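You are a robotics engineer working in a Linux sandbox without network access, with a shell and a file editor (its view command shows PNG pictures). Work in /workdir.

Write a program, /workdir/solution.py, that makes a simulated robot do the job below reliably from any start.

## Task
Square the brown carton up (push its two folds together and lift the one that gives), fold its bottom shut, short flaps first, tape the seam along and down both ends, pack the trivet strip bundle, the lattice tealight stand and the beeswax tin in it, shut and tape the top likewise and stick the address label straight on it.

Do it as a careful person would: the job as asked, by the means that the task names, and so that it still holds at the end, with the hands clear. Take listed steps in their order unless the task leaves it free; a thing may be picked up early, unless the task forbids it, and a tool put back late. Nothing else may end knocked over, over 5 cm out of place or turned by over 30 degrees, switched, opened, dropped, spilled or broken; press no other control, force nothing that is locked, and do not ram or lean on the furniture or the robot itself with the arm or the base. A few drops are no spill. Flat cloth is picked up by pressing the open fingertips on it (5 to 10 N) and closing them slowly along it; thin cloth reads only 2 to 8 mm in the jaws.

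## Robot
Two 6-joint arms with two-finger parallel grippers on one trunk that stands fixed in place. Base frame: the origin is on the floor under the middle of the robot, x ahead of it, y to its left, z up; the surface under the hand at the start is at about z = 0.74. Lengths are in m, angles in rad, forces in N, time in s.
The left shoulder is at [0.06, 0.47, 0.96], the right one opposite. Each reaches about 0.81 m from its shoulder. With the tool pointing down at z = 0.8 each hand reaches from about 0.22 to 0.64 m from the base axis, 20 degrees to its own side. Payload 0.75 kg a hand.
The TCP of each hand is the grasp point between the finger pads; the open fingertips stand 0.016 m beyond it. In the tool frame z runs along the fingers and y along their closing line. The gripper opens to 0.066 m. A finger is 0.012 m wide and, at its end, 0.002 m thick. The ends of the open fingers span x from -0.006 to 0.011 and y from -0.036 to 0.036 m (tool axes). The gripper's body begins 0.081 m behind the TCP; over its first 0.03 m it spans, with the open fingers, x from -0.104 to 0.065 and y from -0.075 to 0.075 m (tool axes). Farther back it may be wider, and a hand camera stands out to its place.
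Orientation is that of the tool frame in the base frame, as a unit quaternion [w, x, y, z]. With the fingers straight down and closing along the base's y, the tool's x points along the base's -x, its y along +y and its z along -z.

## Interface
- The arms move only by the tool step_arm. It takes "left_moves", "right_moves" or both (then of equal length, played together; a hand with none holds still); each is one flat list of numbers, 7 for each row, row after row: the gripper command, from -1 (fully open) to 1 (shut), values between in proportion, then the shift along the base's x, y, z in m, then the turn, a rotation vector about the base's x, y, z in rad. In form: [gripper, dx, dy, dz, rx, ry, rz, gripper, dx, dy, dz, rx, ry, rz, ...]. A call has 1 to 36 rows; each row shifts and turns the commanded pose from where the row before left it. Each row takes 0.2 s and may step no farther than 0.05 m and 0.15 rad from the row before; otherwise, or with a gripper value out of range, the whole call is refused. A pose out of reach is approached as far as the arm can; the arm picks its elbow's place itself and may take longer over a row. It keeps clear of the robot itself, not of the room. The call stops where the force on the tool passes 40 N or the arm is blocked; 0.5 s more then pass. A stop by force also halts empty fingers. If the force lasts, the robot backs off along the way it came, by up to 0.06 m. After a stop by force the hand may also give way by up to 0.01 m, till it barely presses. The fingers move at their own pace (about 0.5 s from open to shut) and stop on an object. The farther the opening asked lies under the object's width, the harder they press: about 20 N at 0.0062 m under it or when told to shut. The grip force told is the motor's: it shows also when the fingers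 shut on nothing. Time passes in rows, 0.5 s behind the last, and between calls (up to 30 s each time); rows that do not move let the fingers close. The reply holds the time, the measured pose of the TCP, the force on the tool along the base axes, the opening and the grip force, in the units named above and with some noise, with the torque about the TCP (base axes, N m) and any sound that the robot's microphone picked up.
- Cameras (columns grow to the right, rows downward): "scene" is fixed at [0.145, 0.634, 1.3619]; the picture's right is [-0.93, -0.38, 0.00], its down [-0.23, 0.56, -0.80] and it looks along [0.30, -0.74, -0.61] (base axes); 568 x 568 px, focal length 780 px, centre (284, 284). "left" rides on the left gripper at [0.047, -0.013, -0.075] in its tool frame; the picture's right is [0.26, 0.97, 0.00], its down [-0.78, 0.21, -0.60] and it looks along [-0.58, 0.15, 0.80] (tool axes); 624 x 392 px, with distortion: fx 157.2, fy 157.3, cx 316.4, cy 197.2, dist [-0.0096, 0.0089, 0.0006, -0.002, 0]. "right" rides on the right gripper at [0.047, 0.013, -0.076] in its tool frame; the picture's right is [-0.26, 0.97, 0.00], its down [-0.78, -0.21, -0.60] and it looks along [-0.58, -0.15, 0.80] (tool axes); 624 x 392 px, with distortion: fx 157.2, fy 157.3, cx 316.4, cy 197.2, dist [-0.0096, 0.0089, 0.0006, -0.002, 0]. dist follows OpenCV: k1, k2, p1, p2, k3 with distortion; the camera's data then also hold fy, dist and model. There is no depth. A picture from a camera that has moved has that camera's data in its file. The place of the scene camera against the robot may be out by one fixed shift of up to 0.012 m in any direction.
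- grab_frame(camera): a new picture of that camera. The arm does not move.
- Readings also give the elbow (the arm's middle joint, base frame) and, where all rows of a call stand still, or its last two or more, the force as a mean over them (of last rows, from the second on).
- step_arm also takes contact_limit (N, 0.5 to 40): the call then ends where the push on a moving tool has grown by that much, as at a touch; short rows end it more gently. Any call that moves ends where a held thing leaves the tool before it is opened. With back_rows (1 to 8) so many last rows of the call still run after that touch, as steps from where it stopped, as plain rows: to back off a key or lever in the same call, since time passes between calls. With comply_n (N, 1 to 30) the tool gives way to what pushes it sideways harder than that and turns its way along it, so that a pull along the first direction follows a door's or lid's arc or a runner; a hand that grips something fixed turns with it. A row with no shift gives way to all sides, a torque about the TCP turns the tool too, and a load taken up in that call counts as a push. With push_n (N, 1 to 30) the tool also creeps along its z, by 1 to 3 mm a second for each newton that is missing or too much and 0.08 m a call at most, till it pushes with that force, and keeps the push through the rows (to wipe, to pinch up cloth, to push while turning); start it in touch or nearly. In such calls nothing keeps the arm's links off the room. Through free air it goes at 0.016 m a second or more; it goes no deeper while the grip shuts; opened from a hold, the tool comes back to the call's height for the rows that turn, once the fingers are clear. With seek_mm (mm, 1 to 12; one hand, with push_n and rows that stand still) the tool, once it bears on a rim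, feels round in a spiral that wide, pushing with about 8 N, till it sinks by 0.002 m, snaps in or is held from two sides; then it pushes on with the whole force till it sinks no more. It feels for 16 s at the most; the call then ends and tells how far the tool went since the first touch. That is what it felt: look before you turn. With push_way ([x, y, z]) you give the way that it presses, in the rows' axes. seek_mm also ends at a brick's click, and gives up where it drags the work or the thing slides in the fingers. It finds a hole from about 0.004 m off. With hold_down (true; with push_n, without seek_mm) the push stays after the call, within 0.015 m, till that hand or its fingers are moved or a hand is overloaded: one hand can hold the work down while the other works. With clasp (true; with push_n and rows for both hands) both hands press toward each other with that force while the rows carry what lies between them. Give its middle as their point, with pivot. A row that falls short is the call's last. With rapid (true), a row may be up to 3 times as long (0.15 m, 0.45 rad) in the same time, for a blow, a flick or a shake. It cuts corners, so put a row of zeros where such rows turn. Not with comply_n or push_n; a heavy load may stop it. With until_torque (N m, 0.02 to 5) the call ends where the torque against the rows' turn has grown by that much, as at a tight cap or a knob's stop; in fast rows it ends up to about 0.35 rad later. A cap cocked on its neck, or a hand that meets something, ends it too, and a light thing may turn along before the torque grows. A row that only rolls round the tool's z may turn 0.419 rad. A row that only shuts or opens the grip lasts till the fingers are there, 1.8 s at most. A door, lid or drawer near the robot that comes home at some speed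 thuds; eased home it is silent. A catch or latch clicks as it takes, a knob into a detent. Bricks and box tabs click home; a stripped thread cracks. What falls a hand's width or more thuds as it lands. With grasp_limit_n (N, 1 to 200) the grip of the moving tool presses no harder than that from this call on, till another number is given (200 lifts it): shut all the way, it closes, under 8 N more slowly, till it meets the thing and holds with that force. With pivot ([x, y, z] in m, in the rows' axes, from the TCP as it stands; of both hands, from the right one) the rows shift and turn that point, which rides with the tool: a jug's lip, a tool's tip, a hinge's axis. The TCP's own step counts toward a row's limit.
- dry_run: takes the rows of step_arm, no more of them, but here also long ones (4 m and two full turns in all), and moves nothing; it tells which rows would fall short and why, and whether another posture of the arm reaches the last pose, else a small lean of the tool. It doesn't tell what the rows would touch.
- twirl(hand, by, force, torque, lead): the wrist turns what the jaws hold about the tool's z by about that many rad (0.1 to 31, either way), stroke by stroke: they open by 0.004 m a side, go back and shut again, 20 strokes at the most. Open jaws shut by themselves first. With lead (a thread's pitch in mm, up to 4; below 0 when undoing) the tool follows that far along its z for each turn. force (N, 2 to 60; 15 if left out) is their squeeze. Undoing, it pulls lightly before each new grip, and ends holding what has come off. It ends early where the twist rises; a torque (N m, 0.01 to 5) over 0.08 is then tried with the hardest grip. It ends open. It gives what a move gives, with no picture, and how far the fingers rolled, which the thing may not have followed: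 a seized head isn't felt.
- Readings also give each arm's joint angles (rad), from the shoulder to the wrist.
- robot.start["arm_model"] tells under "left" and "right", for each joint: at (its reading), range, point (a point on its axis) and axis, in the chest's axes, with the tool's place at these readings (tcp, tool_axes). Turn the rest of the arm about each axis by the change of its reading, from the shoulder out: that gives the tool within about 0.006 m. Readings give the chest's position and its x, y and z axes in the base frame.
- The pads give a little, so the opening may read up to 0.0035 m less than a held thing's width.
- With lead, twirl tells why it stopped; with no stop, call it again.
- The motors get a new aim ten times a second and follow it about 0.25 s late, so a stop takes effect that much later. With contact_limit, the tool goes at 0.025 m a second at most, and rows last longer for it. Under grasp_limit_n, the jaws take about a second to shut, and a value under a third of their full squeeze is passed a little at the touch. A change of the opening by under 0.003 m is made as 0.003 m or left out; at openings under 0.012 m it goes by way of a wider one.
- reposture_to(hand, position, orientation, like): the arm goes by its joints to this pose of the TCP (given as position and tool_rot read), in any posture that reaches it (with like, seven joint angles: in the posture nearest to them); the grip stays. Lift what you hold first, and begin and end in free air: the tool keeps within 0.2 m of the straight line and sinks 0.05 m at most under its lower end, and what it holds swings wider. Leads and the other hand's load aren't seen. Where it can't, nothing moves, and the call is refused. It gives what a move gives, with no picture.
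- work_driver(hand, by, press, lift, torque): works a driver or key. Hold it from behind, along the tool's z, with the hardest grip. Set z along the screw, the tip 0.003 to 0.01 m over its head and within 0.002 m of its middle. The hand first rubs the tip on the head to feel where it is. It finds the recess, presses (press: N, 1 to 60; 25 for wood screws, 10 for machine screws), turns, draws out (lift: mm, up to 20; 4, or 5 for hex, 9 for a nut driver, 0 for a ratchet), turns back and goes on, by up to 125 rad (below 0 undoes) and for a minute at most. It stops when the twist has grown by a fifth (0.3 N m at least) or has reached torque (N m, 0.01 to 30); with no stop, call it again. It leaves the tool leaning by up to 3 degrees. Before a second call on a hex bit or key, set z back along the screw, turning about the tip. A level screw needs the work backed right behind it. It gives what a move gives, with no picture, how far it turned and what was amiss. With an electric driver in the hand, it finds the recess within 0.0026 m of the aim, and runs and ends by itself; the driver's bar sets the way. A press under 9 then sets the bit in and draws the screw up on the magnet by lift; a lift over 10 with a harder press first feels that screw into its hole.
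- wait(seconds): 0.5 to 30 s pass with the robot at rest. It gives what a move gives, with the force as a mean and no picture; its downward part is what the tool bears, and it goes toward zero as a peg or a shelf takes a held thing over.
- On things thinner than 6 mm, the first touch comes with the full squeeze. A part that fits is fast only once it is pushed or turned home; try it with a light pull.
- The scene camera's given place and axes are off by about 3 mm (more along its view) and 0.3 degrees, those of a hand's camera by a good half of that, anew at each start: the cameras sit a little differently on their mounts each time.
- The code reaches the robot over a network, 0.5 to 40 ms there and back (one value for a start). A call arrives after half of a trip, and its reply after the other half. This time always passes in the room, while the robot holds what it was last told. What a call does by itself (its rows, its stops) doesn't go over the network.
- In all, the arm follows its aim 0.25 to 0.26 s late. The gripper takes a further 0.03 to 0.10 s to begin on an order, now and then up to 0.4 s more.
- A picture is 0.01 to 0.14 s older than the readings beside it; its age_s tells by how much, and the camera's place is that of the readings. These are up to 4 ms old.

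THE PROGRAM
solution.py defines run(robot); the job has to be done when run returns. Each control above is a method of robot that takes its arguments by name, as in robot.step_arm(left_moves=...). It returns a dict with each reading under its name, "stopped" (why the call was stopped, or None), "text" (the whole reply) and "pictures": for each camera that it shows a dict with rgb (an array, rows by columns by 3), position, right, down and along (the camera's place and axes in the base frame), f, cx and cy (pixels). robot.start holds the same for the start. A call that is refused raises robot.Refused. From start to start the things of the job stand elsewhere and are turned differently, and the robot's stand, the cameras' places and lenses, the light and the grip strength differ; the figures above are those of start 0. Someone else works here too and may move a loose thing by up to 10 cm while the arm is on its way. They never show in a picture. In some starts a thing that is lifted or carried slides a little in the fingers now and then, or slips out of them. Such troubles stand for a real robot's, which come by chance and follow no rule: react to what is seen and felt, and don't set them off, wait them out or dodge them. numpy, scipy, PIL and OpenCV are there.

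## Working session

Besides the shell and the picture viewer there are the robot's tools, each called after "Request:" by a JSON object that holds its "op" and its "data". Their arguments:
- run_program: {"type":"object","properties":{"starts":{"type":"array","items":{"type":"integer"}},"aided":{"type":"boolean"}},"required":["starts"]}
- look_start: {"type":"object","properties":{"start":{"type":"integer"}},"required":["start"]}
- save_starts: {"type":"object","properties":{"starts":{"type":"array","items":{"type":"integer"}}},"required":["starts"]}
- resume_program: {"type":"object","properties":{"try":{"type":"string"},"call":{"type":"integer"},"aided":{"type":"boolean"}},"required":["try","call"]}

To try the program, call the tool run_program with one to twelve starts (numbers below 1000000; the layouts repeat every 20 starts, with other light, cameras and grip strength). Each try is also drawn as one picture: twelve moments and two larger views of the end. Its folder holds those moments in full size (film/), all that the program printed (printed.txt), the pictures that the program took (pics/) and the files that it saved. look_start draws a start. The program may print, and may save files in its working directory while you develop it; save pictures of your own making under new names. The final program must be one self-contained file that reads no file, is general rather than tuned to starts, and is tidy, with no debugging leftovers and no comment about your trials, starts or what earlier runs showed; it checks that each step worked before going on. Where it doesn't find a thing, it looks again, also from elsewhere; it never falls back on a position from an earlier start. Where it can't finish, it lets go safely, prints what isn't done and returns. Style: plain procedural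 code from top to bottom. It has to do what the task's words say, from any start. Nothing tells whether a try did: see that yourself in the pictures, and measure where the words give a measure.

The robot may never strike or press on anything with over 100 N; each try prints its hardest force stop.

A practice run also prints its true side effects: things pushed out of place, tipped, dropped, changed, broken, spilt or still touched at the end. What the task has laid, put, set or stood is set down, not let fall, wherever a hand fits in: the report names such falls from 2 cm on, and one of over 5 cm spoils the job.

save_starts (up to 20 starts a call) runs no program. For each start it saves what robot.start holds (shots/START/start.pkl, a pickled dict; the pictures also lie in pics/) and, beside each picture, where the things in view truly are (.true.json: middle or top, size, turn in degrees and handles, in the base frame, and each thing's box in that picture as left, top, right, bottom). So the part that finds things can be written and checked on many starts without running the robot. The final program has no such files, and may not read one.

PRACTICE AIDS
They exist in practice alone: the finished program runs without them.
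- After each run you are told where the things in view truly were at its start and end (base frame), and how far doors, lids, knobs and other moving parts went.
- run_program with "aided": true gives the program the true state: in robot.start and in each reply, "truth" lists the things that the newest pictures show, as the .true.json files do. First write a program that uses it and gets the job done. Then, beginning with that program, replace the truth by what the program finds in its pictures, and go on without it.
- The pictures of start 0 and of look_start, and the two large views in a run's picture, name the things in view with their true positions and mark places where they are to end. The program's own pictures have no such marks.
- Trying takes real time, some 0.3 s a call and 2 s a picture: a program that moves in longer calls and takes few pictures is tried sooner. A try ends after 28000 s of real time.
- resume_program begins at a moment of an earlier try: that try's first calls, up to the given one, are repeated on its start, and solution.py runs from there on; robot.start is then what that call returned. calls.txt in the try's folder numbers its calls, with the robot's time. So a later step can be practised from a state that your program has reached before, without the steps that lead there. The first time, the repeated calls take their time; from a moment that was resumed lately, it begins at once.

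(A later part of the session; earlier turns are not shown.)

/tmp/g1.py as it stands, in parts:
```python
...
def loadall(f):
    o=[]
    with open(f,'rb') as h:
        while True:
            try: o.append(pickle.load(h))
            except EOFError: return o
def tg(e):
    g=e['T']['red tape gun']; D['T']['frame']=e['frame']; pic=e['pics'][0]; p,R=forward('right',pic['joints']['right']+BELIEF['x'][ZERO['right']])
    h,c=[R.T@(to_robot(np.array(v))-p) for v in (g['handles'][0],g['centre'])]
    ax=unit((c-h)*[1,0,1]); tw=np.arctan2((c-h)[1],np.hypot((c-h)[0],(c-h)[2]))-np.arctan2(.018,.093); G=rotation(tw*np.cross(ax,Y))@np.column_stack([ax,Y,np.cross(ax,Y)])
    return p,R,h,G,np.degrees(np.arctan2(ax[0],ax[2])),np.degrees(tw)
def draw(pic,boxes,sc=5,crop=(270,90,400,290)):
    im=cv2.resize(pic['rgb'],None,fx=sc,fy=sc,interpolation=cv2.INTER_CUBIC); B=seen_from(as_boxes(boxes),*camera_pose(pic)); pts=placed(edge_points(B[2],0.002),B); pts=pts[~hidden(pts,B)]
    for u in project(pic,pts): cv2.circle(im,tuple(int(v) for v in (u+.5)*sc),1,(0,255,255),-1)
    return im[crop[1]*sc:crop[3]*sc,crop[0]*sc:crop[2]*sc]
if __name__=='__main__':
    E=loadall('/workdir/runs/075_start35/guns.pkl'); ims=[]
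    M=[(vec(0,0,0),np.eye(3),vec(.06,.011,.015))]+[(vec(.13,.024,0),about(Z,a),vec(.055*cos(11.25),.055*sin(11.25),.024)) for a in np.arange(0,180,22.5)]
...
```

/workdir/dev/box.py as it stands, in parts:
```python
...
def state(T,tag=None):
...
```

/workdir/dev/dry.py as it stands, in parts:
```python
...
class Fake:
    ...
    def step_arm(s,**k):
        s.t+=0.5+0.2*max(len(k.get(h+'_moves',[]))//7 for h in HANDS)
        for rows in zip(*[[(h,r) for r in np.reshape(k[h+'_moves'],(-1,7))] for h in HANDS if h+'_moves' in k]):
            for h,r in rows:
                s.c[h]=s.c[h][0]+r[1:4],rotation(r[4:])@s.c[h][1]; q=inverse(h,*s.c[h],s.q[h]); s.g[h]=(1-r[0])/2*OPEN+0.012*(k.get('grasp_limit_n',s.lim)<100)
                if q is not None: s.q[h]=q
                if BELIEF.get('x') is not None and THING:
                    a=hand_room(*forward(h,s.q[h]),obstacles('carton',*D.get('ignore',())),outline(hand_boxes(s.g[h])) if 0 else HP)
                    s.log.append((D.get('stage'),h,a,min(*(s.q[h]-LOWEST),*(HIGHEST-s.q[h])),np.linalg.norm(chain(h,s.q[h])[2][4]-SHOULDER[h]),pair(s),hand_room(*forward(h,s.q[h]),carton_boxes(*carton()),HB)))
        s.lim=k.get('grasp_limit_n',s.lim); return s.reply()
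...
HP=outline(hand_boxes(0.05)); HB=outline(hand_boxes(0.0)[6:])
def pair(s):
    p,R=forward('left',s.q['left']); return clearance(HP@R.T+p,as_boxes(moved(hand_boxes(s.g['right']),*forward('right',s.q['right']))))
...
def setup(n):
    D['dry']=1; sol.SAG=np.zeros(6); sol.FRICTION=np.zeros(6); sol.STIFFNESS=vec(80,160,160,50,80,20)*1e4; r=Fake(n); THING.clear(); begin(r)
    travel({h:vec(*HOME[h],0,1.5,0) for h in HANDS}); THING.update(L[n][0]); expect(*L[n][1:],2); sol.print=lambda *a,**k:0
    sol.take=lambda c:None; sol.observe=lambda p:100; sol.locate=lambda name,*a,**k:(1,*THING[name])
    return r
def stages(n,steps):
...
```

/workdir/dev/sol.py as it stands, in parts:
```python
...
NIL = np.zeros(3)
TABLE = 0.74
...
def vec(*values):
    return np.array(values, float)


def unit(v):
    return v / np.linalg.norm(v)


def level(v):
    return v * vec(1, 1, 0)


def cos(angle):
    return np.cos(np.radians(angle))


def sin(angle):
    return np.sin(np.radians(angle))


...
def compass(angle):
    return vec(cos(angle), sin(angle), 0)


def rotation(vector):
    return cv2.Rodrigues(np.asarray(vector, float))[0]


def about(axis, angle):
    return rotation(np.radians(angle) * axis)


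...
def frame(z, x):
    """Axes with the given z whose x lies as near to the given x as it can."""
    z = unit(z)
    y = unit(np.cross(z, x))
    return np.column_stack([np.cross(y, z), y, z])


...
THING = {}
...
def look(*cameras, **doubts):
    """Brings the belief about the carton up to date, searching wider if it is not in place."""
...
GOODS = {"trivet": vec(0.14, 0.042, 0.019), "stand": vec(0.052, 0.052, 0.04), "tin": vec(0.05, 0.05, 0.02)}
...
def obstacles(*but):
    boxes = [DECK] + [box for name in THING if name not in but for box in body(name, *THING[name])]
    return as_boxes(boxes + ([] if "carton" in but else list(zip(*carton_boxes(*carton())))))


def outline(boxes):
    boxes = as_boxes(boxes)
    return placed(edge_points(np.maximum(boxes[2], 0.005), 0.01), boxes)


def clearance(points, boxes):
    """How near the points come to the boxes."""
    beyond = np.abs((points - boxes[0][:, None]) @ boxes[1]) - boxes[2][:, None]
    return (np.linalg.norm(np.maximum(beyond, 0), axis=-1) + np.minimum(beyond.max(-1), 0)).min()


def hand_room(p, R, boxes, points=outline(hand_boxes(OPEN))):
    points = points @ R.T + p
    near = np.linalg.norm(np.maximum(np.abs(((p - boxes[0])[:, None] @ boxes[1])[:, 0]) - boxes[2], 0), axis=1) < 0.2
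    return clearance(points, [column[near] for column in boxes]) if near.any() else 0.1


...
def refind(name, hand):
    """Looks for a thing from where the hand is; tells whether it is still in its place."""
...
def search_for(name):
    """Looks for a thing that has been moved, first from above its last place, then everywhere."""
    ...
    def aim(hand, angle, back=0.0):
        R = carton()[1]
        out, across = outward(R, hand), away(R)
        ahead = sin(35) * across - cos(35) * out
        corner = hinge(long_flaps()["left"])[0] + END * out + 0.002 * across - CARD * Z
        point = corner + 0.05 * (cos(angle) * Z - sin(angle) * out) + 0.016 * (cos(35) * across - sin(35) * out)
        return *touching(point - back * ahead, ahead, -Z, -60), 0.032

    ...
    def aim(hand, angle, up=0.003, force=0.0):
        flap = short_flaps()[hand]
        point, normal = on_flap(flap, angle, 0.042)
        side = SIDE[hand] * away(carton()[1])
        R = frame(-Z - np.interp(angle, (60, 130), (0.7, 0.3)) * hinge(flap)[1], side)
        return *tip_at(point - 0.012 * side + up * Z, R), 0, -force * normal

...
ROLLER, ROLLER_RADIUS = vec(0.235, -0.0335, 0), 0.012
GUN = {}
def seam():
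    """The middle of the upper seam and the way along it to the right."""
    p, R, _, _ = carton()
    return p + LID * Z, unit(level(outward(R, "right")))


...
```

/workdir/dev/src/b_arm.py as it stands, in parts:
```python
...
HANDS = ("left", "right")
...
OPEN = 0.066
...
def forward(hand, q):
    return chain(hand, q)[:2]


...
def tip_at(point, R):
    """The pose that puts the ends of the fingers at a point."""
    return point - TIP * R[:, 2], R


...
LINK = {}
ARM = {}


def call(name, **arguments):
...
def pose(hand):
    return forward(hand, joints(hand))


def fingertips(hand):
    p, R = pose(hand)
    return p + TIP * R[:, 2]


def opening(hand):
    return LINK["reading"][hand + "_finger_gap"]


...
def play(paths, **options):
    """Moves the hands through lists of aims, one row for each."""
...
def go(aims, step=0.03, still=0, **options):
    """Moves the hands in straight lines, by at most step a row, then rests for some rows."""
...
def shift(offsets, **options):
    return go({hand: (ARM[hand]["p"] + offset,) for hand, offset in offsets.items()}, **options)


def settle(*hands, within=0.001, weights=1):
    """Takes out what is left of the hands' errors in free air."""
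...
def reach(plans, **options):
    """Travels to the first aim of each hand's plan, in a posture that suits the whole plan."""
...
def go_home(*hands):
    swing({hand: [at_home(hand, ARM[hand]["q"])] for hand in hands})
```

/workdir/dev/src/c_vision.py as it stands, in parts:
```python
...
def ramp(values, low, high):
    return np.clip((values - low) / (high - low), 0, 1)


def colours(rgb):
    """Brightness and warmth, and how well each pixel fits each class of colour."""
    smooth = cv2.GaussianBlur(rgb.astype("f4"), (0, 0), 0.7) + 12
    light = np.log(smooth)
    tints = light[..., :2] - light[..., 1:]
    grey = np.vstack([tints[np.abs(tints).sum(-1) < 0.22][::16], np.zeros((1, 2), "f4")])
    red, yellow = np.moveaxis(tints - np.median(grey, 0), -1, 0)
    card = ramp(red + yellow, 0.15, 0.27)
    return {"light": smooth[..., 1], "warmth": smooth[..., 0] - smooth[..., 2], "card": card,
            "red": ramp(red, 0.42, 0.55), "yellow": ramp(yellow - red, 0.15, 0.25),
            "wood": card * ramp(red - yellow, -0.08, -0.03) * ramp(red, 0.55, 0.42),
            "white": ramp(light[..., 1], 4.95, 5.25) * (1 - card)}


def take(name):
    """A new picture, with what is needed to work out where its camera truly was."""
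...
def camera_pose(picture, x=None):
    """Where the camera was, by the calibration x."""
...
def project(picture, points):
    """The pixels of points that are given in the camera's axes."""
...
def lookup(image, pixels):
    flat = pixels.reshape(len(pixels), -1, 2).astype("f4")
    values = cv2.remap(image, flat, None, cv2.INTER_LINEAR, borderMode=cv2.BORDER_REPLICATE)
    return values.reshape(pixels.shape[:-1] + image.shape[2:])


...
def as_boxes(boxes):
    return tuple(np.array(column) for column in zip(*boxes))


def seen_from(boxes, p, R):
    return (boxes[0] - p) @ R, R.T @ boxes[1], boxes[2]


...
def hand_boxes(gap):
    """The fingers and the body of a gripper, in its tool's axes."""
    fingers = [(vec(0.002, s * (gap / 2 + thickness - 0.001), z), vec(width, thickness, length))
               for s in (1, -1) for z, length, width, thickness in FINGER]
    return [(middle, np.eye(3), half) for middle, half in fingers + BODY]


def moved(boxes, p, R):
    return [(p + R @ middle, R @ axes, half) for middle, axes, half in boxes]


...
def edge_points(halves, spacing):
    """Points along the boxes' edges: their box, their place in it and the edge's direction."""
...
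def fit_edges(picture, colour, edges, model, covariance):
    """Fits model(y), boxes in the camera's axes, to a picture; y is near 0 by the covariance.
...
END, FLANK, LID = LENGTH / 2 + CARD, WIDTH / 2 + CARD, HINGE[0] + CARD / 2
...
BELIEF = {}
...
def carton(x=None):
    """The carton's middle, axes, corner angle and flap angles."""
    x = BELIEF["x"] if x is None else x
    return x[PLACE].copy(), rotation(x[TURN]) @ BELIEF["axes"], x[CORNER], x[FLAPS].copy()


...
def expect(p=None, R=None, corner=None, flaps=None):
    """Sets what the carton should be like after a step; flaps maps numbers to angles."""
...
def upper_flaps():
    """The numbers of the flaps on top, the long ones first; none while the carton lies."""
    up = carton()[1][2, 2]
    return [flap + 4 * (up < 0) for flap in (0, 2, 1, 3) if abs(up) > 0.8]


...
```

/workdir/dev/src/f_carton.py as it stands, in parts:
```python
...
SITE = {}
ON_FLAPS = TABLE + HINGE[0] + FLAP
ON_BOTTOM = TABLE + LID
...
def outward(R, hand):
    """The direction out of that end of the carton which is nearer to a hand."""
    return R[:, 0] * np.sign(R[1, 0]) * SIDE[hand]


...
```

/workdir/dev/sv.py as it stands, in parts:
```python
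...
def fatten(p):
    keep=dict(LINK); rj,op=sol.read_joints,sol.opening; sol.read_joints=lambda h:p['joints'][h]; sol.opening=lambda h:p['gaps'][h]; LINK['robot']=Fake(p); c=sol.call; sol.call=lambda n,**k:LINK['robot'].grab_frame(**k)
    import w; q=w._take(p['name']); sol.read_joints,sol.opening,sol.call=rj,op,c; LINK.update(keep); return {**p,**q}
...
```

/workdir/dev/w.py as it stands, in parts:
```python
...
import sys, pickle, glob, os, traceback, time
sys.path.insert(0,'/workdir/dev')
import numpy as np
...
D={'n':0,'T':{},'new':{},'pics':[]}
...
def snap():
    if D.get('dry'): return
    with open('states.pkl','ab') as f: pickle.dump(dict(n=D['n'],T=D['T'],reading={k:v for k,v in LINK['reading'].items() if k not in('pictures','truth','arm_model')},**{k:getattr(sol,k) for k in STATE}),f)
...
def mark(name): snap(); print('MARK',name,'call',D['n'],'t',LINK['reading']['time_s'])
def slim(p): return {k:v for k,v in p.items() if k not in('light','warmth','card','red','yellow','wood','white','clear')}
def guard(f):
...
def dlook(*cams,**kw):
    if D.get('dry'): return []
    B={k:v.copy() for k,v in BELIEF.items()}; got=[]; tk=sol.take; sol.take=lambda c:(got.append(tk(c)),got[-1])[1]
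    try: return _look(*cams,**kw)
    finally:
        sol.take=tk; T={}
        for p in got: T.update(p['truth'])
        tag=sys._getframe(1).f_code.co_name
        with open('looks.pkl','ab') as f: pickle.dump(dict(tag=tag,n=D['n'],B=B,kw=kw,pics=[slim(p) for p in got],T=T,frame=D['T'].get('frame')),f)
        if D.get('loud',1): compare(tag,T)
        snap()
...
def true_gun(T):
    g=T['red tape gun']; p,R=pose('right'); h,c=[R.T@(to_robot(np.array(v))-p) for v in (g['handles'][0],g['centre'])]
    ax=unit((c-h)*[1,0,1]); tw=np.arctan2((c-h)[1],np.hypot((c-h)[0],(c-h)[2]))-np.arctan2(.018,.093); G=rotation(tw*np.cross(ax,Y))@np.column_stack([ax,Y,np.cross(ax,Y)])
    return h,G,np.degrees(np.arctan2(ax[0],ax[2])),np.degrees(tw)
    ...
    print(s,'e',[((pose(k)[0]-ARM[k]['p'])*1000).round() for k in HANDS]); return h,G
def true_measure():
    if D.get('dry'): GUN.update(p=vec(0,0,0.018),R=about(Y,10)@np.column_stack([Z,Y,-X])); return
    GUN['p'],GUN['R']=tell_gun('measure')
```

View /tmp/m.png

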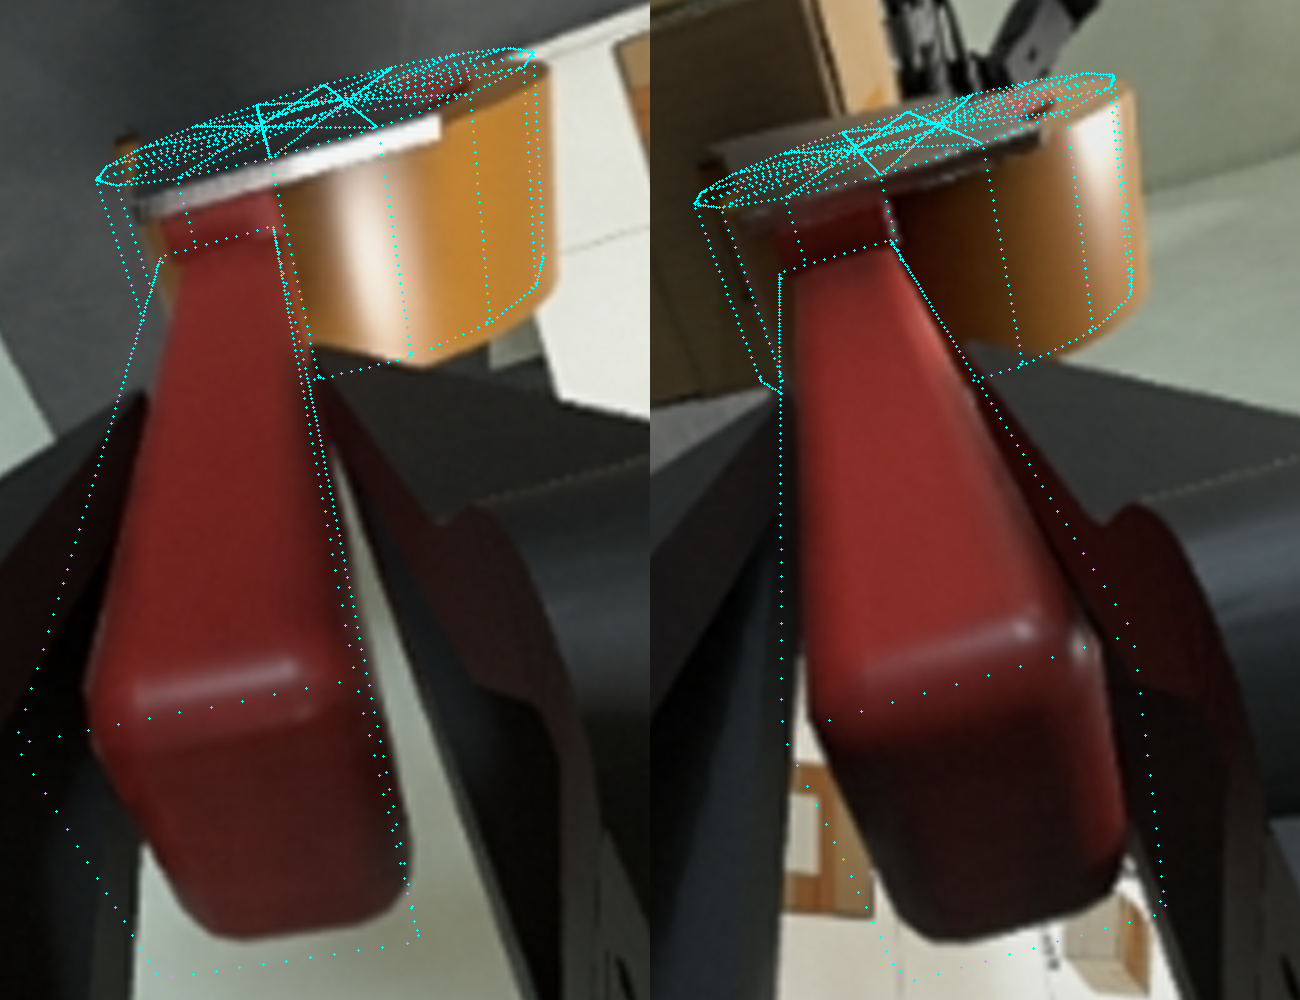

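```bash
cd /workdir && python3 - <<'E'
s=open('dev/src/c_vision.py').read()
s=s.replace('''            "white": ramp(''','''            "vivid": ramp(red + yellow, 0.75, 0.95),
            "white": ramp(''')
open('dev/src/c_vision.py','w').write(s)
s=open('dev/w.py').read(); s=s.replace("'wood','white'","'wood','vivid','white'"); open('dev/w.py','w').write(s)
E
dev/build; cat > /tmp/g2.py <<'E'
import sys; sys.path.insert(0,'/tmp')
from g1 import *
E=[e for e in loadall('/workdir/runs/075_start35/guns.pkl') if e['tag']!='put']
for e in E: BELIEF.update(e['B']); e['f']=fatten(e['pics'][0])
def shape(d):
    M=[(vec(d[0],0,0),np.eye(3),vec(.058,d[1],d[2]))]+[(vec(.13,d[3],d[5]),about(Z,a),vec(d[4]*cos(11.25),d[4]*sin(11.25),.024)) for a in np.arange(0,180,22.5)]+[(vec(.155,.005,-.027),np.eye(3),vec(.085,.03,.002))]
    ed=edge_points(as_boxes(M)[2],0.003); keep=(ed[0]==0)|((ed[0]<9)&(ed[2][:,0]==0))
    return M,[c[keep] for c in ed]
def gpose(y): return vec(-.004,0,.016)+y[:3],about(Y,5)@rotation(y[3:])@np.column_stack([Z,Y,-X])
def fit(e,d):
    BELIEF.update(e['B']); pic=e['f']; p,R,h,G,a,tw=tg(e); M,ed=shape(d); eye=camera_pose(pic)
    model=lambda y:seen_from(as_boxes(moved(moved(M,*gpose(y)),p,R)),*eye)
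    f=max((fit_edges(pic,pic['vivid'],ed,model,np.diag(vec(.005,.001,.007,.06,.15,.015)**2)) for _ in range(2)),key=lambda f:f['score'])
    q,Q=gpose(f['y']); return (q+Q@ROLLER-h-G@ROLLER)*1000,(q-h)*1000,f,moved(moved(M,q,Q),p,R)
if __name__=='__main__':
  for d in ([0,.0095,.0135,.028,.054,0],[0,.009,.013,.026,.055,0]):
    t=time.time(); r=[fit(e,d) for e in E[::2]]; print(d,'%.1fs'%(time.time()-t))
    for x in r: print(x[0].round(),x[1].round(),round(x[2]['score']),round(x[2]['share'],2))
  cv2.imwrite('/tmp/m.png',np.hstack([draw(E[2*i]['f'],r[i][3],4) for i in (0,3,7)])[...,::-1])
E
python3 /tmp/g2.py
```

```text
[0, 0.0095, 0.0135, 0.028, 0.054, 0] 1.5s
[-6.  1.  1.] [-1.  2.  1.] 80 0.71
[-1.  1. -1.] [ 2.  1. -1.] 119 0.83
[-2.  1. -2.] [ 2.  1. -1.] 110 0.79
[-2.  1. -1.] [ 1.  1. -1.] 102 0.76
[-1.  2. -1.] [ 1.  1. -1.] 99 0.77
[11.  9. -5.] [-0.  1. -7.] 49 0.25
[2. 6. 6.] [-1.  0.  4.] 54 0.2
[3. 7. 6.] [-0.  1.  4.] 53 0.2
[56. 26. -5.] [-2.  2. -7.] 44 0.33
[0, 0.009, 0.013, 0.026, 0.055, 0] 1.6s
[-6.  1. -2.] [ 1.  2. -1.] 74 0.6
[-1.  0. -4.] [ 5.  2. -3.] 105 0.71
[-1.  4.  1.] [1. 1. 0.] 101 0.8
[-2.  4.  1.] [1. 1. 1.] 94 0.75
[-1.  1. -4.] [ 3.  1. -4.] 88 0.63
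[18. 14. -6.] [ 0.  0. -8.] 48 0.24
[30. 12.  8.] [1. 0. 5.] 47 0.19
[30. 13.  8.] [1. 0. 5.] 48 0.14
[-3.  3. -4.] [ 3.  2. -4.] 109 0.68
```

```bash
cd /workdir && cat > /tmp/g3.py <<'E'
import sys; sys.path.insert(0,'/tmp')
from g2 import *
rows=[]
for i in (0,4,10,14,16):
    f=E[i]['f']; c=(slice(90,290),slice(270,400)); s=cv2.GaussianBlur(f['rgb'].astype('f4'),(0,0),.7)+3; l=np.log(s[...,0]/s[...,2])
    g=lambda m:np.repeat((np.clip(m[c],0,1)*255).astype('u1')[...,None],3,2)
    rows.append(np.vstack([f['rgb'][c],g(f['vivid']),g(l/2)])); print(E[i]['tag'],f['rgb'][260,330],f['rgb'][140,345],f['rgb'][200,325])
cv2.imwrite('/tmp/m.png',cv2.resize(np.hstack(rows),None,fx=1.7,fy=1.7)[...,::-1])
E
python3 /tmp/g3.py
```

```text
measure [62 27 23] [241 233 221] [101  32  28]
0.06 [63 31 26] [155 109  67] [125  38  32]
near [30 21 19] [65 33  9] [142  49  43]
0.04 [37 20 17] [105  66  26] [142  48  42]
end [51 24 21] [179 128  73] [98 29 23]
```

View /tmp/m.png

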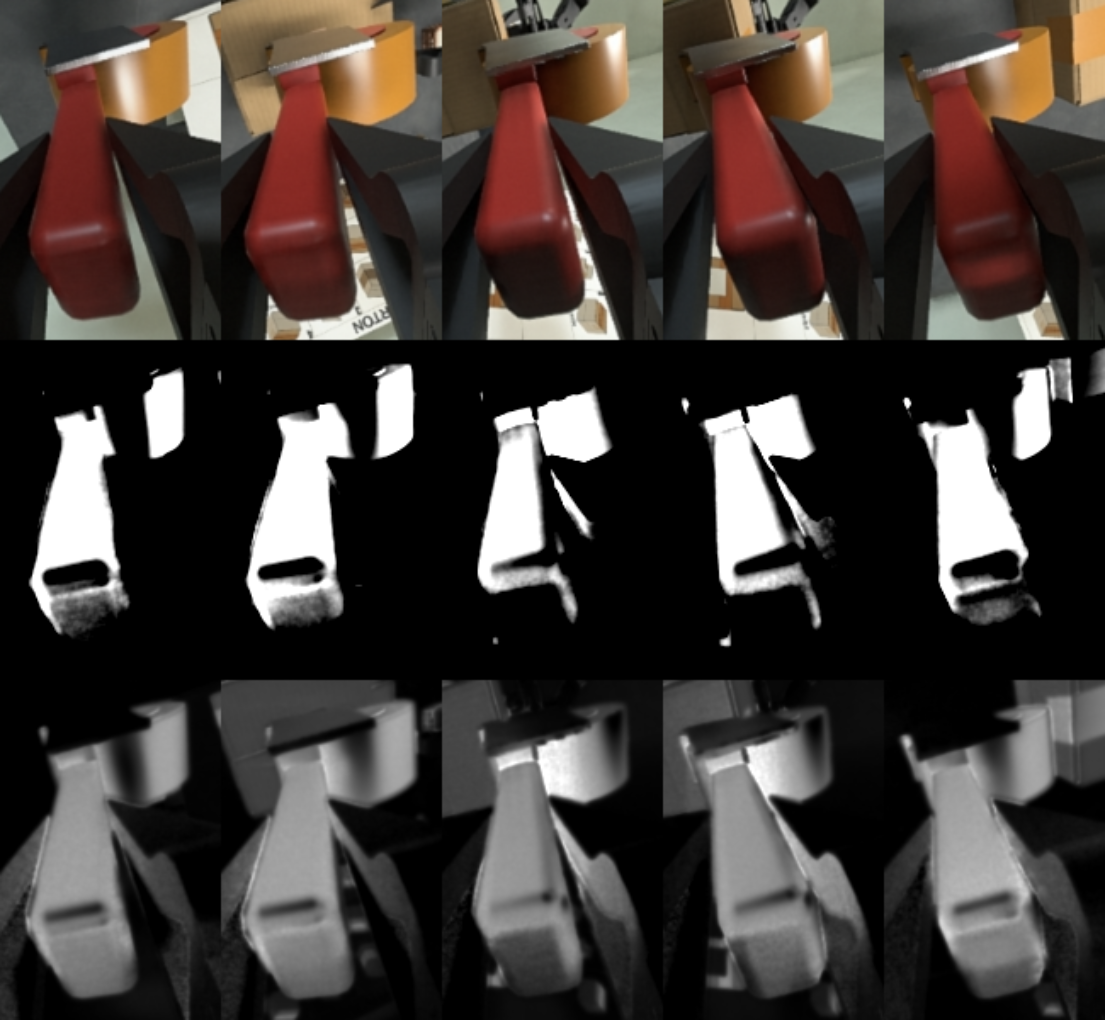

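```bash
cd /workdir && cat > /tmp/g4.py <<'E'
import sys; sys.path.insert(0,'/tmp')
from g2 import *
def fit2(e,d,col,y0,sp,n=3):
    BELIEF.update(e['B']); pic=e['f']; p,R,h,G,a,tw=tg(e); M,ed=shape(d); eye=camera_pose(pic)
    model=lambda y:seen_from(as_boxes(moved(moved(M,*gpose(y+y0)),p,R)),*eye)
    f=max((fit_edges(pic,col(pic),ed,model,np.diag(sp**2)) for _ in range(n)),key=lambda f:f['score'])
    q,Q=gpose(f['y']+y0); return (q+Q@ROLLER-h-G@ROLLER)*1000,f['y']+y0,f
d=[0,.0095,.0135,.028,.054,0]
for name,col in (('card',lambda p:p['card']),('mix',lambda p:.5*p['card']+.5*p['vivid'])):
  for track in (0,1):
    y=np.zeros(6); o=[]
    for i,e in enumerate(E):
        r=fit2(e,d,col,y*track*vec(1,0,1,0,1,0),vec(.005,.001,.007,.06,.15,.015) if not(track and i) else vec(.002,.001,.003,.06,.04,.015)); y=r[1]; o.append('%d,%d,%d/%d/%.1f'%(*r[0].round(),r[2]['score'],r[2]['share']))
    print(name,track,' '.join(o))
E
python3 /tmp/g4.py
```

```text
card 0 -4,1,0/124/0.9 -1,0,-3/117/0.9 -1,-1,-3/119/0.9 0,0,-3/104/0.9 -2,-1,-4/100/0.9 42,2,-2/79/0.5 29,2,-25/78/0.5 -2,1,-2/89/0.8 0,2,-2/89/0.8 -2,2,-1/122/0.9 0,3,0/113/0.7 -3,5,4/130/0.7 -3,4,5/130/0.8 -2,3,2/135/0.8 -4,4,5/132/0.8 -2,4,5/131/0.8 -2,4,0/83/0.8
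card 1 -5,2,2/125/0.9 -1,2,0/113/0.9 -1,0,-3/117/0.9 0,0,-3/102/0.9 -2,0,-4/100/0.9 -1,0,-3/105/0.8 -3,-1,-5/81/0.9 -2,1,-3/90/0.8 0,2,-2/89/0.8 -2,2,-1/122/0.8 -1,2,-1/113/0.7 -4,4,3/130/0.7 -4,4,5/130/0.8 -3,4,5/131/0.8 -4,4,5/132/0.8 -2,4,5/130/0.8 -2,4,2/85/0.8
mix 0 -5,2,2/102/0.9 -1,0,-2/119/0.8 -1,0,-2/120/0.9 0,0,-2/109/0.9 -2,0,-3/104/0.8 -1,1,-3/106/0.8 -2,1,-3/90/0.8 -2,1,-1/95/0.8 0,2,-1/94/0.8 -3,4,2/89/0.8 0,3,1/82/0.7 -4,5,5/93/0.7 -4,4,5/92/0.7 -3,5,5/92/0.7 -4,5,5/92/0.7 -2,4,5/92/0.7 56,23,-4/39/0.3
mix 1 -5,2,1/102/0.9 -1,2,0/115/0.9 -1,1,-1/116/0.9 0,0,-2/107/0.9 -2,0,-3/104/0.8 -1,1,-3/105/0.8 -2,1,-3/91/0.8 -2,1,-2/96/0.8 0,2,-1/94/0.8 -2,3,0/89/0.8 -1,3,0/82/0.7 -4,5,4/93/0.7 -4,4,5/92/0.7 -3,5,5/92/0.7 -4,5,5/92/0.7 -2,4,6/91/0.7 -3,5,3/100/0.8
```

```bash
cd /workdir && cat > dev/src/h_tape.py <<'E'
# ---------------------------------------------------------------- taping
# The gun's x runs along its handle to its head and its y toward its roll. It is gripped from
# above as it lies, and swings down in the fingers as it is lifted. While it is held, GUN has
# its place in the tool's axes and how far it is turned there.

ROLLER, ROLLER_RADIUS = vec(0.235, -0.0335, 0), 0.012
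GUN_BOXES = [(NIL, np.eye(3), vec(0.058, 0.0095, 0.0135)),
             *[(vec(0.13, 0.028, 0), about(Z, a), vec(0.053, 0.0105, 0.024)) for a in np.arange(0, 180, 22.5)],
             (vec(0.155, 0.005, -0.027), np.eye(3), vec(0.085, 0.03, 0.002))]


def in_hand(state):
    return state[:3], rotation(state[3:]) @ np.column_stack([Z, Y, -X])


def measure_gun(first=False):
    """Fits the gun's handle and roll to a picture from the hand that holds it."""
    def model(y):
        return seen_from(as_boxes(moved(moved(GUN_BOXES, *in_hand(GUN["state"] + y)), *pose("right"))), *camera_pose(picture))

    box, place, direction = edge_points(as_boxes(GUN_BOXES)[2], 0.003)
    edges = [column[(box == 0) | (box < 9) & (direction[:, 0] == 0)] for column in (box, place, direction)]
    picture = take("right")
    for widening in (1, 2.5, 4)[first:]:
        spread = vec(0.002 * widening, 0.001, 0.003 * widening, 0.06, 0.05 * widening, 0.015)
        fit = max((fit_edges(picture, picture["card"], edges, model, np.diag(spread ** 2)) for _ in range(5)),
                  key=lambda f: f["score"])
        if opening("right") > 0.015 and fit["share"] > 0.62:
            GUN["state"] = GUN["state"] + fit["y"]
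            return
    raise RuntimeError("the tape gun is not in the hand as it should be")


def gun_arc(rise, head=0.244, length=0.252, lean=20):
    """The pose of the hand that holds the gun's handle while its head rests on the table."""
    place, way = THING["gun"][0], compass(THING["gun"][1])
    return (place + (head - length * cos(rise)) * way + (TABLE + 0.015 + 0.014 * cos(rise) + length * sin(rise)) * Z,
            frame(sin(lean) * way - cos(lean) * Z, -way))


def take_gun():
    def lift():
        return [gun_arc(rise, 0.244 - 0.0015 * rise) for rise in range(0, 73, 4)]

    for _ in range(3):
        reach({"right": [(lift()[0][0] + 0.1 * Z, lift()[0][1], OPEN), *lift()]})
        if refind("gun", "right"):
            break
        search_for("gun")
    else:
        raise RuntimeError("the tape gun does not lie still")
    go({"right": (lift()[0][0] + 0.04 * Z, lift()[0][1], 0.05)})
    settle("right", within=0.002)
    go({"right": lift()[0]}, step=0.015)
    go({"right": (None, None, 0)}, still=3)
    GUN["state"] = vec(-0.006, 0, 0.016, 0, 0.05, 0)
    play({"right": lift()}, free=False)
    shift({"right": 0.07 * Z}, step=0.012, still=2)
    measure_gun(first=True)


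def put_gun():
    p, R = in_hand(GUN["state"])
    arc = [gun_arc(rise, 0.244, (p + R @ ROLLER)[2] + 0.01, 20 + rise / 6) for rise in range(76, -1, -4)]
    go({"right": (arc[0][0] + 0.04 * Z, arc[0][1])}, step=0.02)
    go({"right": arc[0]}, step=0.01, free=False)
    play({"right": arc}, free=False)
    go({"right": (None, None, 0.05)}, still=2)
    GUN.clear()
    shift({"right": 0.1 * Z}, step=0.02)


def on_seam(ahead, up):
    """The point so far to the right of the upper seam's middle and so high above it."""
    return carton()[0] + ahead * seamwise() + (LID + up) * Z


def seamwise():
    return unit(level(outward(carton()[1], "right")))


def gun_aim(ahead, up, lean, push=NIL):
    """Puts the roller's middle at a point by the seam, with the handle leaning to the right."""
    head, roll = -cos(lean) * Z - sin(lean) * seamwise(), sin(lean) * Z - cos(lean) * seamwise()
    p, axes = in_hand(GUN["state"])
    swung = unit(axes[:, 0] * vec(1, 0, 1))
    R = np.column_stack([head, roll, np.cross(head, roll)]) @ np.array([swung, Y, np.cross(swung, Y)])
    return on_seam(ahead, up) - R @ (p + axes @ ROLLER), R, 0, push


def holding_aim(ahead, up, push=NIL):
    """Puts the left fingertips on both sides of a point by the seam."""
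    return *tip_at(on_seam(ahead, up), frame(seamwise() - Z, Z)), 0.054, push


def hold_flaps():
    reach({"left": [(*holding_aim(-0.1, 0.08)[:2], OPEN), holding_aim(-0.08, 0), holding_aim(-0.13, -0.05)]})
    look("left", slide=0.001)
    go({"left": holding_aim(-0.08, 0.055)})
    settle("left", within=0.002)
    for up, force in ((0.035, 1), (0.02, 5), (0.002, 9)):
        go({"left": holding_aim(-0.08, up, -force * Z)}, step=0.008, free=False)
    expect(flaps=dict.fromkeys(upper_flaps(), 90))
    look("left", slide=0.003)
    if fingertips("left")[2] > on_seam(0, 0.008)[2]:
        raise RuntimeError("the long flaps would not lie flat")


def tape_along(force):
    """Rolls from the middle of the seam out over its right end."""
    go({"right": gun_aim(0.02, 0.04, 18)}, step=0.02)
    measure_gun()
    go({"right": gun_aim(-0.002, 0.024, 18)}, step=0.015)
    settle("right", within=0.002)
    go({"right": gun_aim(-0.002, ROLLER_RADIUS, 18, -2 * Z)}, step=0.005, free=False)
    go({"right": gun_aim(-0.002, ROLLER_RADIUS, 18, -force * Z)}, still=1)
    up = ROLLER_RADIUS + lag("right")[2]
    play({"right": [gun_aim(x, up, 18 - 60 * x, -force * Z) for x in np.r_[-0.002, -0.002:0.135:0.005]]})
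    go({"right": gun_aim(0.15, 0.015, 20)}, step=0.01, free=False)


def tape_down(force):
    """Rolls down the right end wall while the left hand backs the other one."""
    def aims(depth, back, push):
        return {"left": holding_aim(-END - 0.006 - back, -0.036, push * seamwise()),
                "right": gun_aim(END + ROLLER_RADIUS + back + felt, -depth, 88, -push * seamwise())}

    felt = 0
    go({"left": holding_aim(-0.08, 0.015)}, free=False)
    go({"left": holding_aim(-0.135, 0.015), "right": gun_aim(0.15, 0.01, 55)})
    go(aims(0.012, 0.022, 0))
    for depth in (0.019, 0.015):
        measure_gun()
        go(aims(depth, 0.009, 0), step=0.01, free=False)
        settle(*HANDS, within=0.002)
        go(aims(depth, 0, 1), step=0.004, free=False)
        go(aims(depth, 0, force), still=1)
        TELL('press')
        felt += (lag("right") - lag("left")) @ seamwise()
    measure_gun()
    go(aims(0.05, 0, force), step=0.004)
    TELL('down')
    go(aims(0.045, 0.02, 0), step=0.01, free=False)
    go({"right": gun_aim(0.22, -0.02, 50)}, step=0.02)


def bare_spots(picture):
    """How many pieces of the seam's right half, and of the wall below it, show no tape."""
    across = np.cross(Z, seamwise()) * vec(-0.045, 0.045, -0.015, -0.006, 0.006, 0.015)[:, None]
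    middles = [on_seam(x, 0) for x in np.arange(0.009, END, 0.0184)] + [on_seam(END, -z) for z in (0.013, 0.028, 0.044)]
    eye, axes = camera_pose(picture)
    rgb = lookup(picture["rgb"].astype("f4") + 3, project(picture, (np.array(middles)[:, None] + across - eye) @ axes))
    warmth = np.log(rgb[..., 0] / rgb[..., 2])
    print('   tape',(np.sort(warmth[:, 2:])[:, -2] - warmth[:, :2].min(1)).round(2))
    return np.count_nonzero(np.sort(warmth[:, 2:])[:, -2] - warmth[:, :2].min(1) < 0.3)


def tape_half():
    """Tapes the right half of the upper seam and down the end wall, again if tape is missing."""
    go_home(*HANDS)
    take_gun()
    for force in (7.5, 9, 10.5):
        go({"right": gun_aim(0.28, 0.04, 8)}, step=0.025)
        hold_flaps()
        tape_along(force)
        tape_down(force)
        go({"right": gun_aim(0.29, TABLE + 0.05 - on_seam(0, 0)[2], 8), "left": holding_aim(-0.16, 0.06)}, step=0.02)
        bare = bare_spots(look("right", slide=0.004)[0])
        if not bare:
            break
    put_gun()
    if bare > 1:
        raise RuntimeError("the tape would not stick")


def TELL(tag): pass


E
python3 - <<'E'
s=open('dev/src/b_arm.py').read()
s=s.replace('''def opening(hand):''','''def lag(hand):
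    """How far the hand is from its aim."""
    return pose(hand)[0] - ARM[hand]["p"]


def opening(hand):''')
open('dev/src/b_arm.py','w').write(s)
s=open('dev/w.py').read(); s=s[:s.index('def true_measure')]
s+='''_measure=sol.measure_gun
def dmeasure(first=False):
    if D.get('dry'): return
    got=[]; tk=sol.take; sol.take=lambda c:(got.append(tk(c)),got[-1])[1]; before=GUN['state']
    try: _measure(first)
    finally:
        sol.take=tk; T=got[0]['truth']; snap()
        with open('guns.pkl','ab') as f: pickle.dump(dict(tag='m',n=D['n'],before=before,first=first,B={k:v.copy() for k,v in BELIEF.items()},pics=[slim(got[0])],T=T,frame=D['T'].get('frame')),f)
        if 'red tape gun' in T:
            h,G,a,tw=true_gun(T); q,Q=in_hand(GUN['state']); e=(q+Q@ROLLER-h-G@ROLLER)*1000
            if D.get('loud',1) or np.abs(e).max()>7: print('gun n=%d h %s swing %.0f twist %.0f err %s'%(D['n'],(h*1000).round(),a,tw,e.round()))
sol.measure_gun=measure_gun=dmeasure
'''
open('dev/w.py','w').write(s)
s=open('dev/src/c_vision.py').read()
s=s.replace('''            "vivid": ramp(red + yellow, 0.75, 0.95),
''','')
open('dev/src/c_vision.py','w').write(s)
s=open('dev/src/f_carton.py').read(); open('dev/src/f_carton.py','w').write(s)
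s=open('dev/src/b_arm.py').read().replace('ARM = {}\n','ARM = {}\nGUN = {}\n'); open('dev/src/b_arm.py','w').write(s)
s=open('dev/dry.py').read()
s=s.replace("hand_room(*forward(h,s.q[h]),obstacles('carton',*D.get('ignore',())),outline(hand_boxes(s.g[h])) if 0 else HP)","hand_room(*forward(h,s.q[h]),obstacles('carton',*D.get('ignore',())),HP)\n                    if h=='right' and GUN and D.get('gunroom',1): a=min(a,clearance(GP(s),obstacles('carton','gun')))")
s=s.replace("def pair(s):","def GP(s):\n    p,R=forward('right',s.q['right']); q,Q=in_hand(GUN['state']); return (GO@Q.T+q)@R.T+p\nGO=outline(GUN_BOXES)[::3]\ndef pair(s):")
s=s.replace("sol.take=lambda c:None;","sol.bare_spots=lambda p:0; sol.take=lambda c:None;")
open('dev/dry.py','w').write(s)
s=open('dev/w.py').read().replace("if D.get('dry'): return []","if D.get('dry'): return [0,0]"); open('dev/w.py','w').write(s)
E
dev/build; cat > /tmp/d5.py <<'E'
import sys; sys.path.insert(0,'/workdir/dev')
from dry import *
D['ignore']=('gun',*GOODS)
def put(up): GUN.clear(); SITE['spot']=vec(0.32,-0.17,0); expect(vec(0.32,-0.17,ON_BOTTOM if up>0 else ON_FLAPS),frame(up*Z,Y),90,dict.fromkeys(range(8),0)); expect(flaps=dict(zip(upper_flaps(),(52,52,87,87)))); [THING.pop(g,0) for g in GOODS]
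for n in map(int,sys.argv[1:]): stages(n,[('p',lambda:put(-1)),('tape',tape_half),('p',lambda:put(1)),('tape',tape_half),('turn',turn_carton),('turn',turn_carton)])
E
seq 0 19 | xargs -P 2 -n 10 python3 /tmp/d5.py | sed 's/ hh [0-9]* body [0-9]*//g'
```

```text
10 |tape room 42r lim 0.15 r 0.52 |tape room 42r lim 0.27 r 0.49 |turn room 4r lim 0.21 r 0.56 |turn room 0l lim 0.40 r 0.55 (2s)
11 |tape room 26r lim 0.15 r 0.52 |tape room 26r lim 0.27 r 0.49 |turn room 4r lim 0.22 r 0.56 |turn room 0l lim 0.40 r 0.55 (2s)
12 |tape room -10r lim 0.15 r 0.52 |tape room -10r lim 0.25 r 0.49 |turn room 4r lim 0.21 r 0.56 |turn room 0l lim 0.40 r 0.55 (2s)
13 |tape room 48r lim 0.15 r 0.52 |tape room 48r lim 0.27 r 0.49 |turn room 4r lim 0.21 r 0.56 |turn room -0l lim 0.39 r 0.55 (2s)
14 |tape room 11r lim 0.15 r 0.52 |tape room 11r lim 0.27 r 0.49 |turn room 4r lim 0.22 r 0.56 |turn room 0l lim 0.40 r 0.55 (2s)
15 |tape room 16r lim 0.15 r 0.56 |tape room 16r lim 0.27 r 0.56 |turn room 4r lim 0.22 r 0.56 |turn room -0l lim 0.40 r 0.55 (2s)
16 |tape room 18r lim 0.15 r 0.52 |tape room 18r lim 0.27 r 0.49 |turn room 4r lim 0.21 r 0.56 |turn room 0l lim 0.40 r 0.55 (2s)
17 |tape room 7r lim 0.15 r 0.52 |tape room 7r lim 0.27 r 0.49 |turn room 4r lim 0.21 r 0.56 |turn room 0l lim 0.40 r 0.55 (2s)
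18 |tape room 12r lim 0.15 r 0.54 |tape room 12r lim 0.27 r 0.54 |turn room 4r lim 0.21 r 0.56 |turn room -0l lim 0.40 r 0.55 (2s)
19 |tape room 13r lim 0.15 r 0.52 |tape room 13r lim 0.27 r 0.49 |turn room 4r lim 0.21 r 0.56 |turn room -0l lim 0.40 r 0.55 (2s)
 0 |tape room 45r lim 0.15 r 0.52 |tape room 45r lim 0.27 r 0.49 |turn room 4r lim 0.21 r 0.56 |turn room -0l lim 0.40 r 0.55 (2s)
 1 |tape room -2r lim 0.15 r 0.52 |tape room -2r lim 0.27 r 0.49 |turn room 4r lim 0.21 r 0.56 |turn room -0l lim 0.39 r 0.55 (2s)
 2 |tape room 25r lim 0.15 r 0.52 |tape room 25r lim 0.27 r 0.49 |turn room 4r lim 0.22 r 0.56 |turn room 0l lim 0.40 r 0.55 (2s)
 3 |tape room 66r lim 0.15 r 0.52 |tape room 66r lim 0.27 r 0.52 |turn room 4r lim 0.21 r 0.56 |turn room 0l lim 0.40 r 0.55 (2s)
 4 |tape room 82r lim 0.15 r 0.52 |tape room 71r lim 0.26 r 0.50 |turn room 4r lim 0.21 r 0.56 |turn room 0l lim 0.39 r 0.55 (2s)
 5 |tape room 55r lim 0.15 r 0.52 |tape room 55r lim 0.27 r 0.49 |turn room 4r lim 0.21 r 0.56 |turn room -0l lim 0.40 r 0.55 (2s)
 6 |tape room 61r lim 0.15 r 0.52 |tape room 61r lim 0.27 r 0.49 |turn room 4r lim 0.22 r 0.56 |turn room -0l lim 0.40 r 0.55 (2s)
 7 |tape room 79l lim 0.15 r 0.52 |tape room 28l lim 0.27 r 0.50 |turn room 4r lim 0.22 r 0.56 |turn room -0l lim 0.40 r 0.55 (2s)
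 8 |tape room 77r lim 0.15 r 0.52 |tape room 71r lim 0.27 r 0.52 |turn room 4r lim 0.22 r 0.56 |turn room -0l lim 0.40 r 0.55 (2s)
 9 |tape room 42r lim 0.15 r 0.52 |tape room 42r lim 0.27 r 0.49 |turn room 4r lim 0.21 r 0.56 |turn room -0l lim 0.40 r 0.55 (2s)
```

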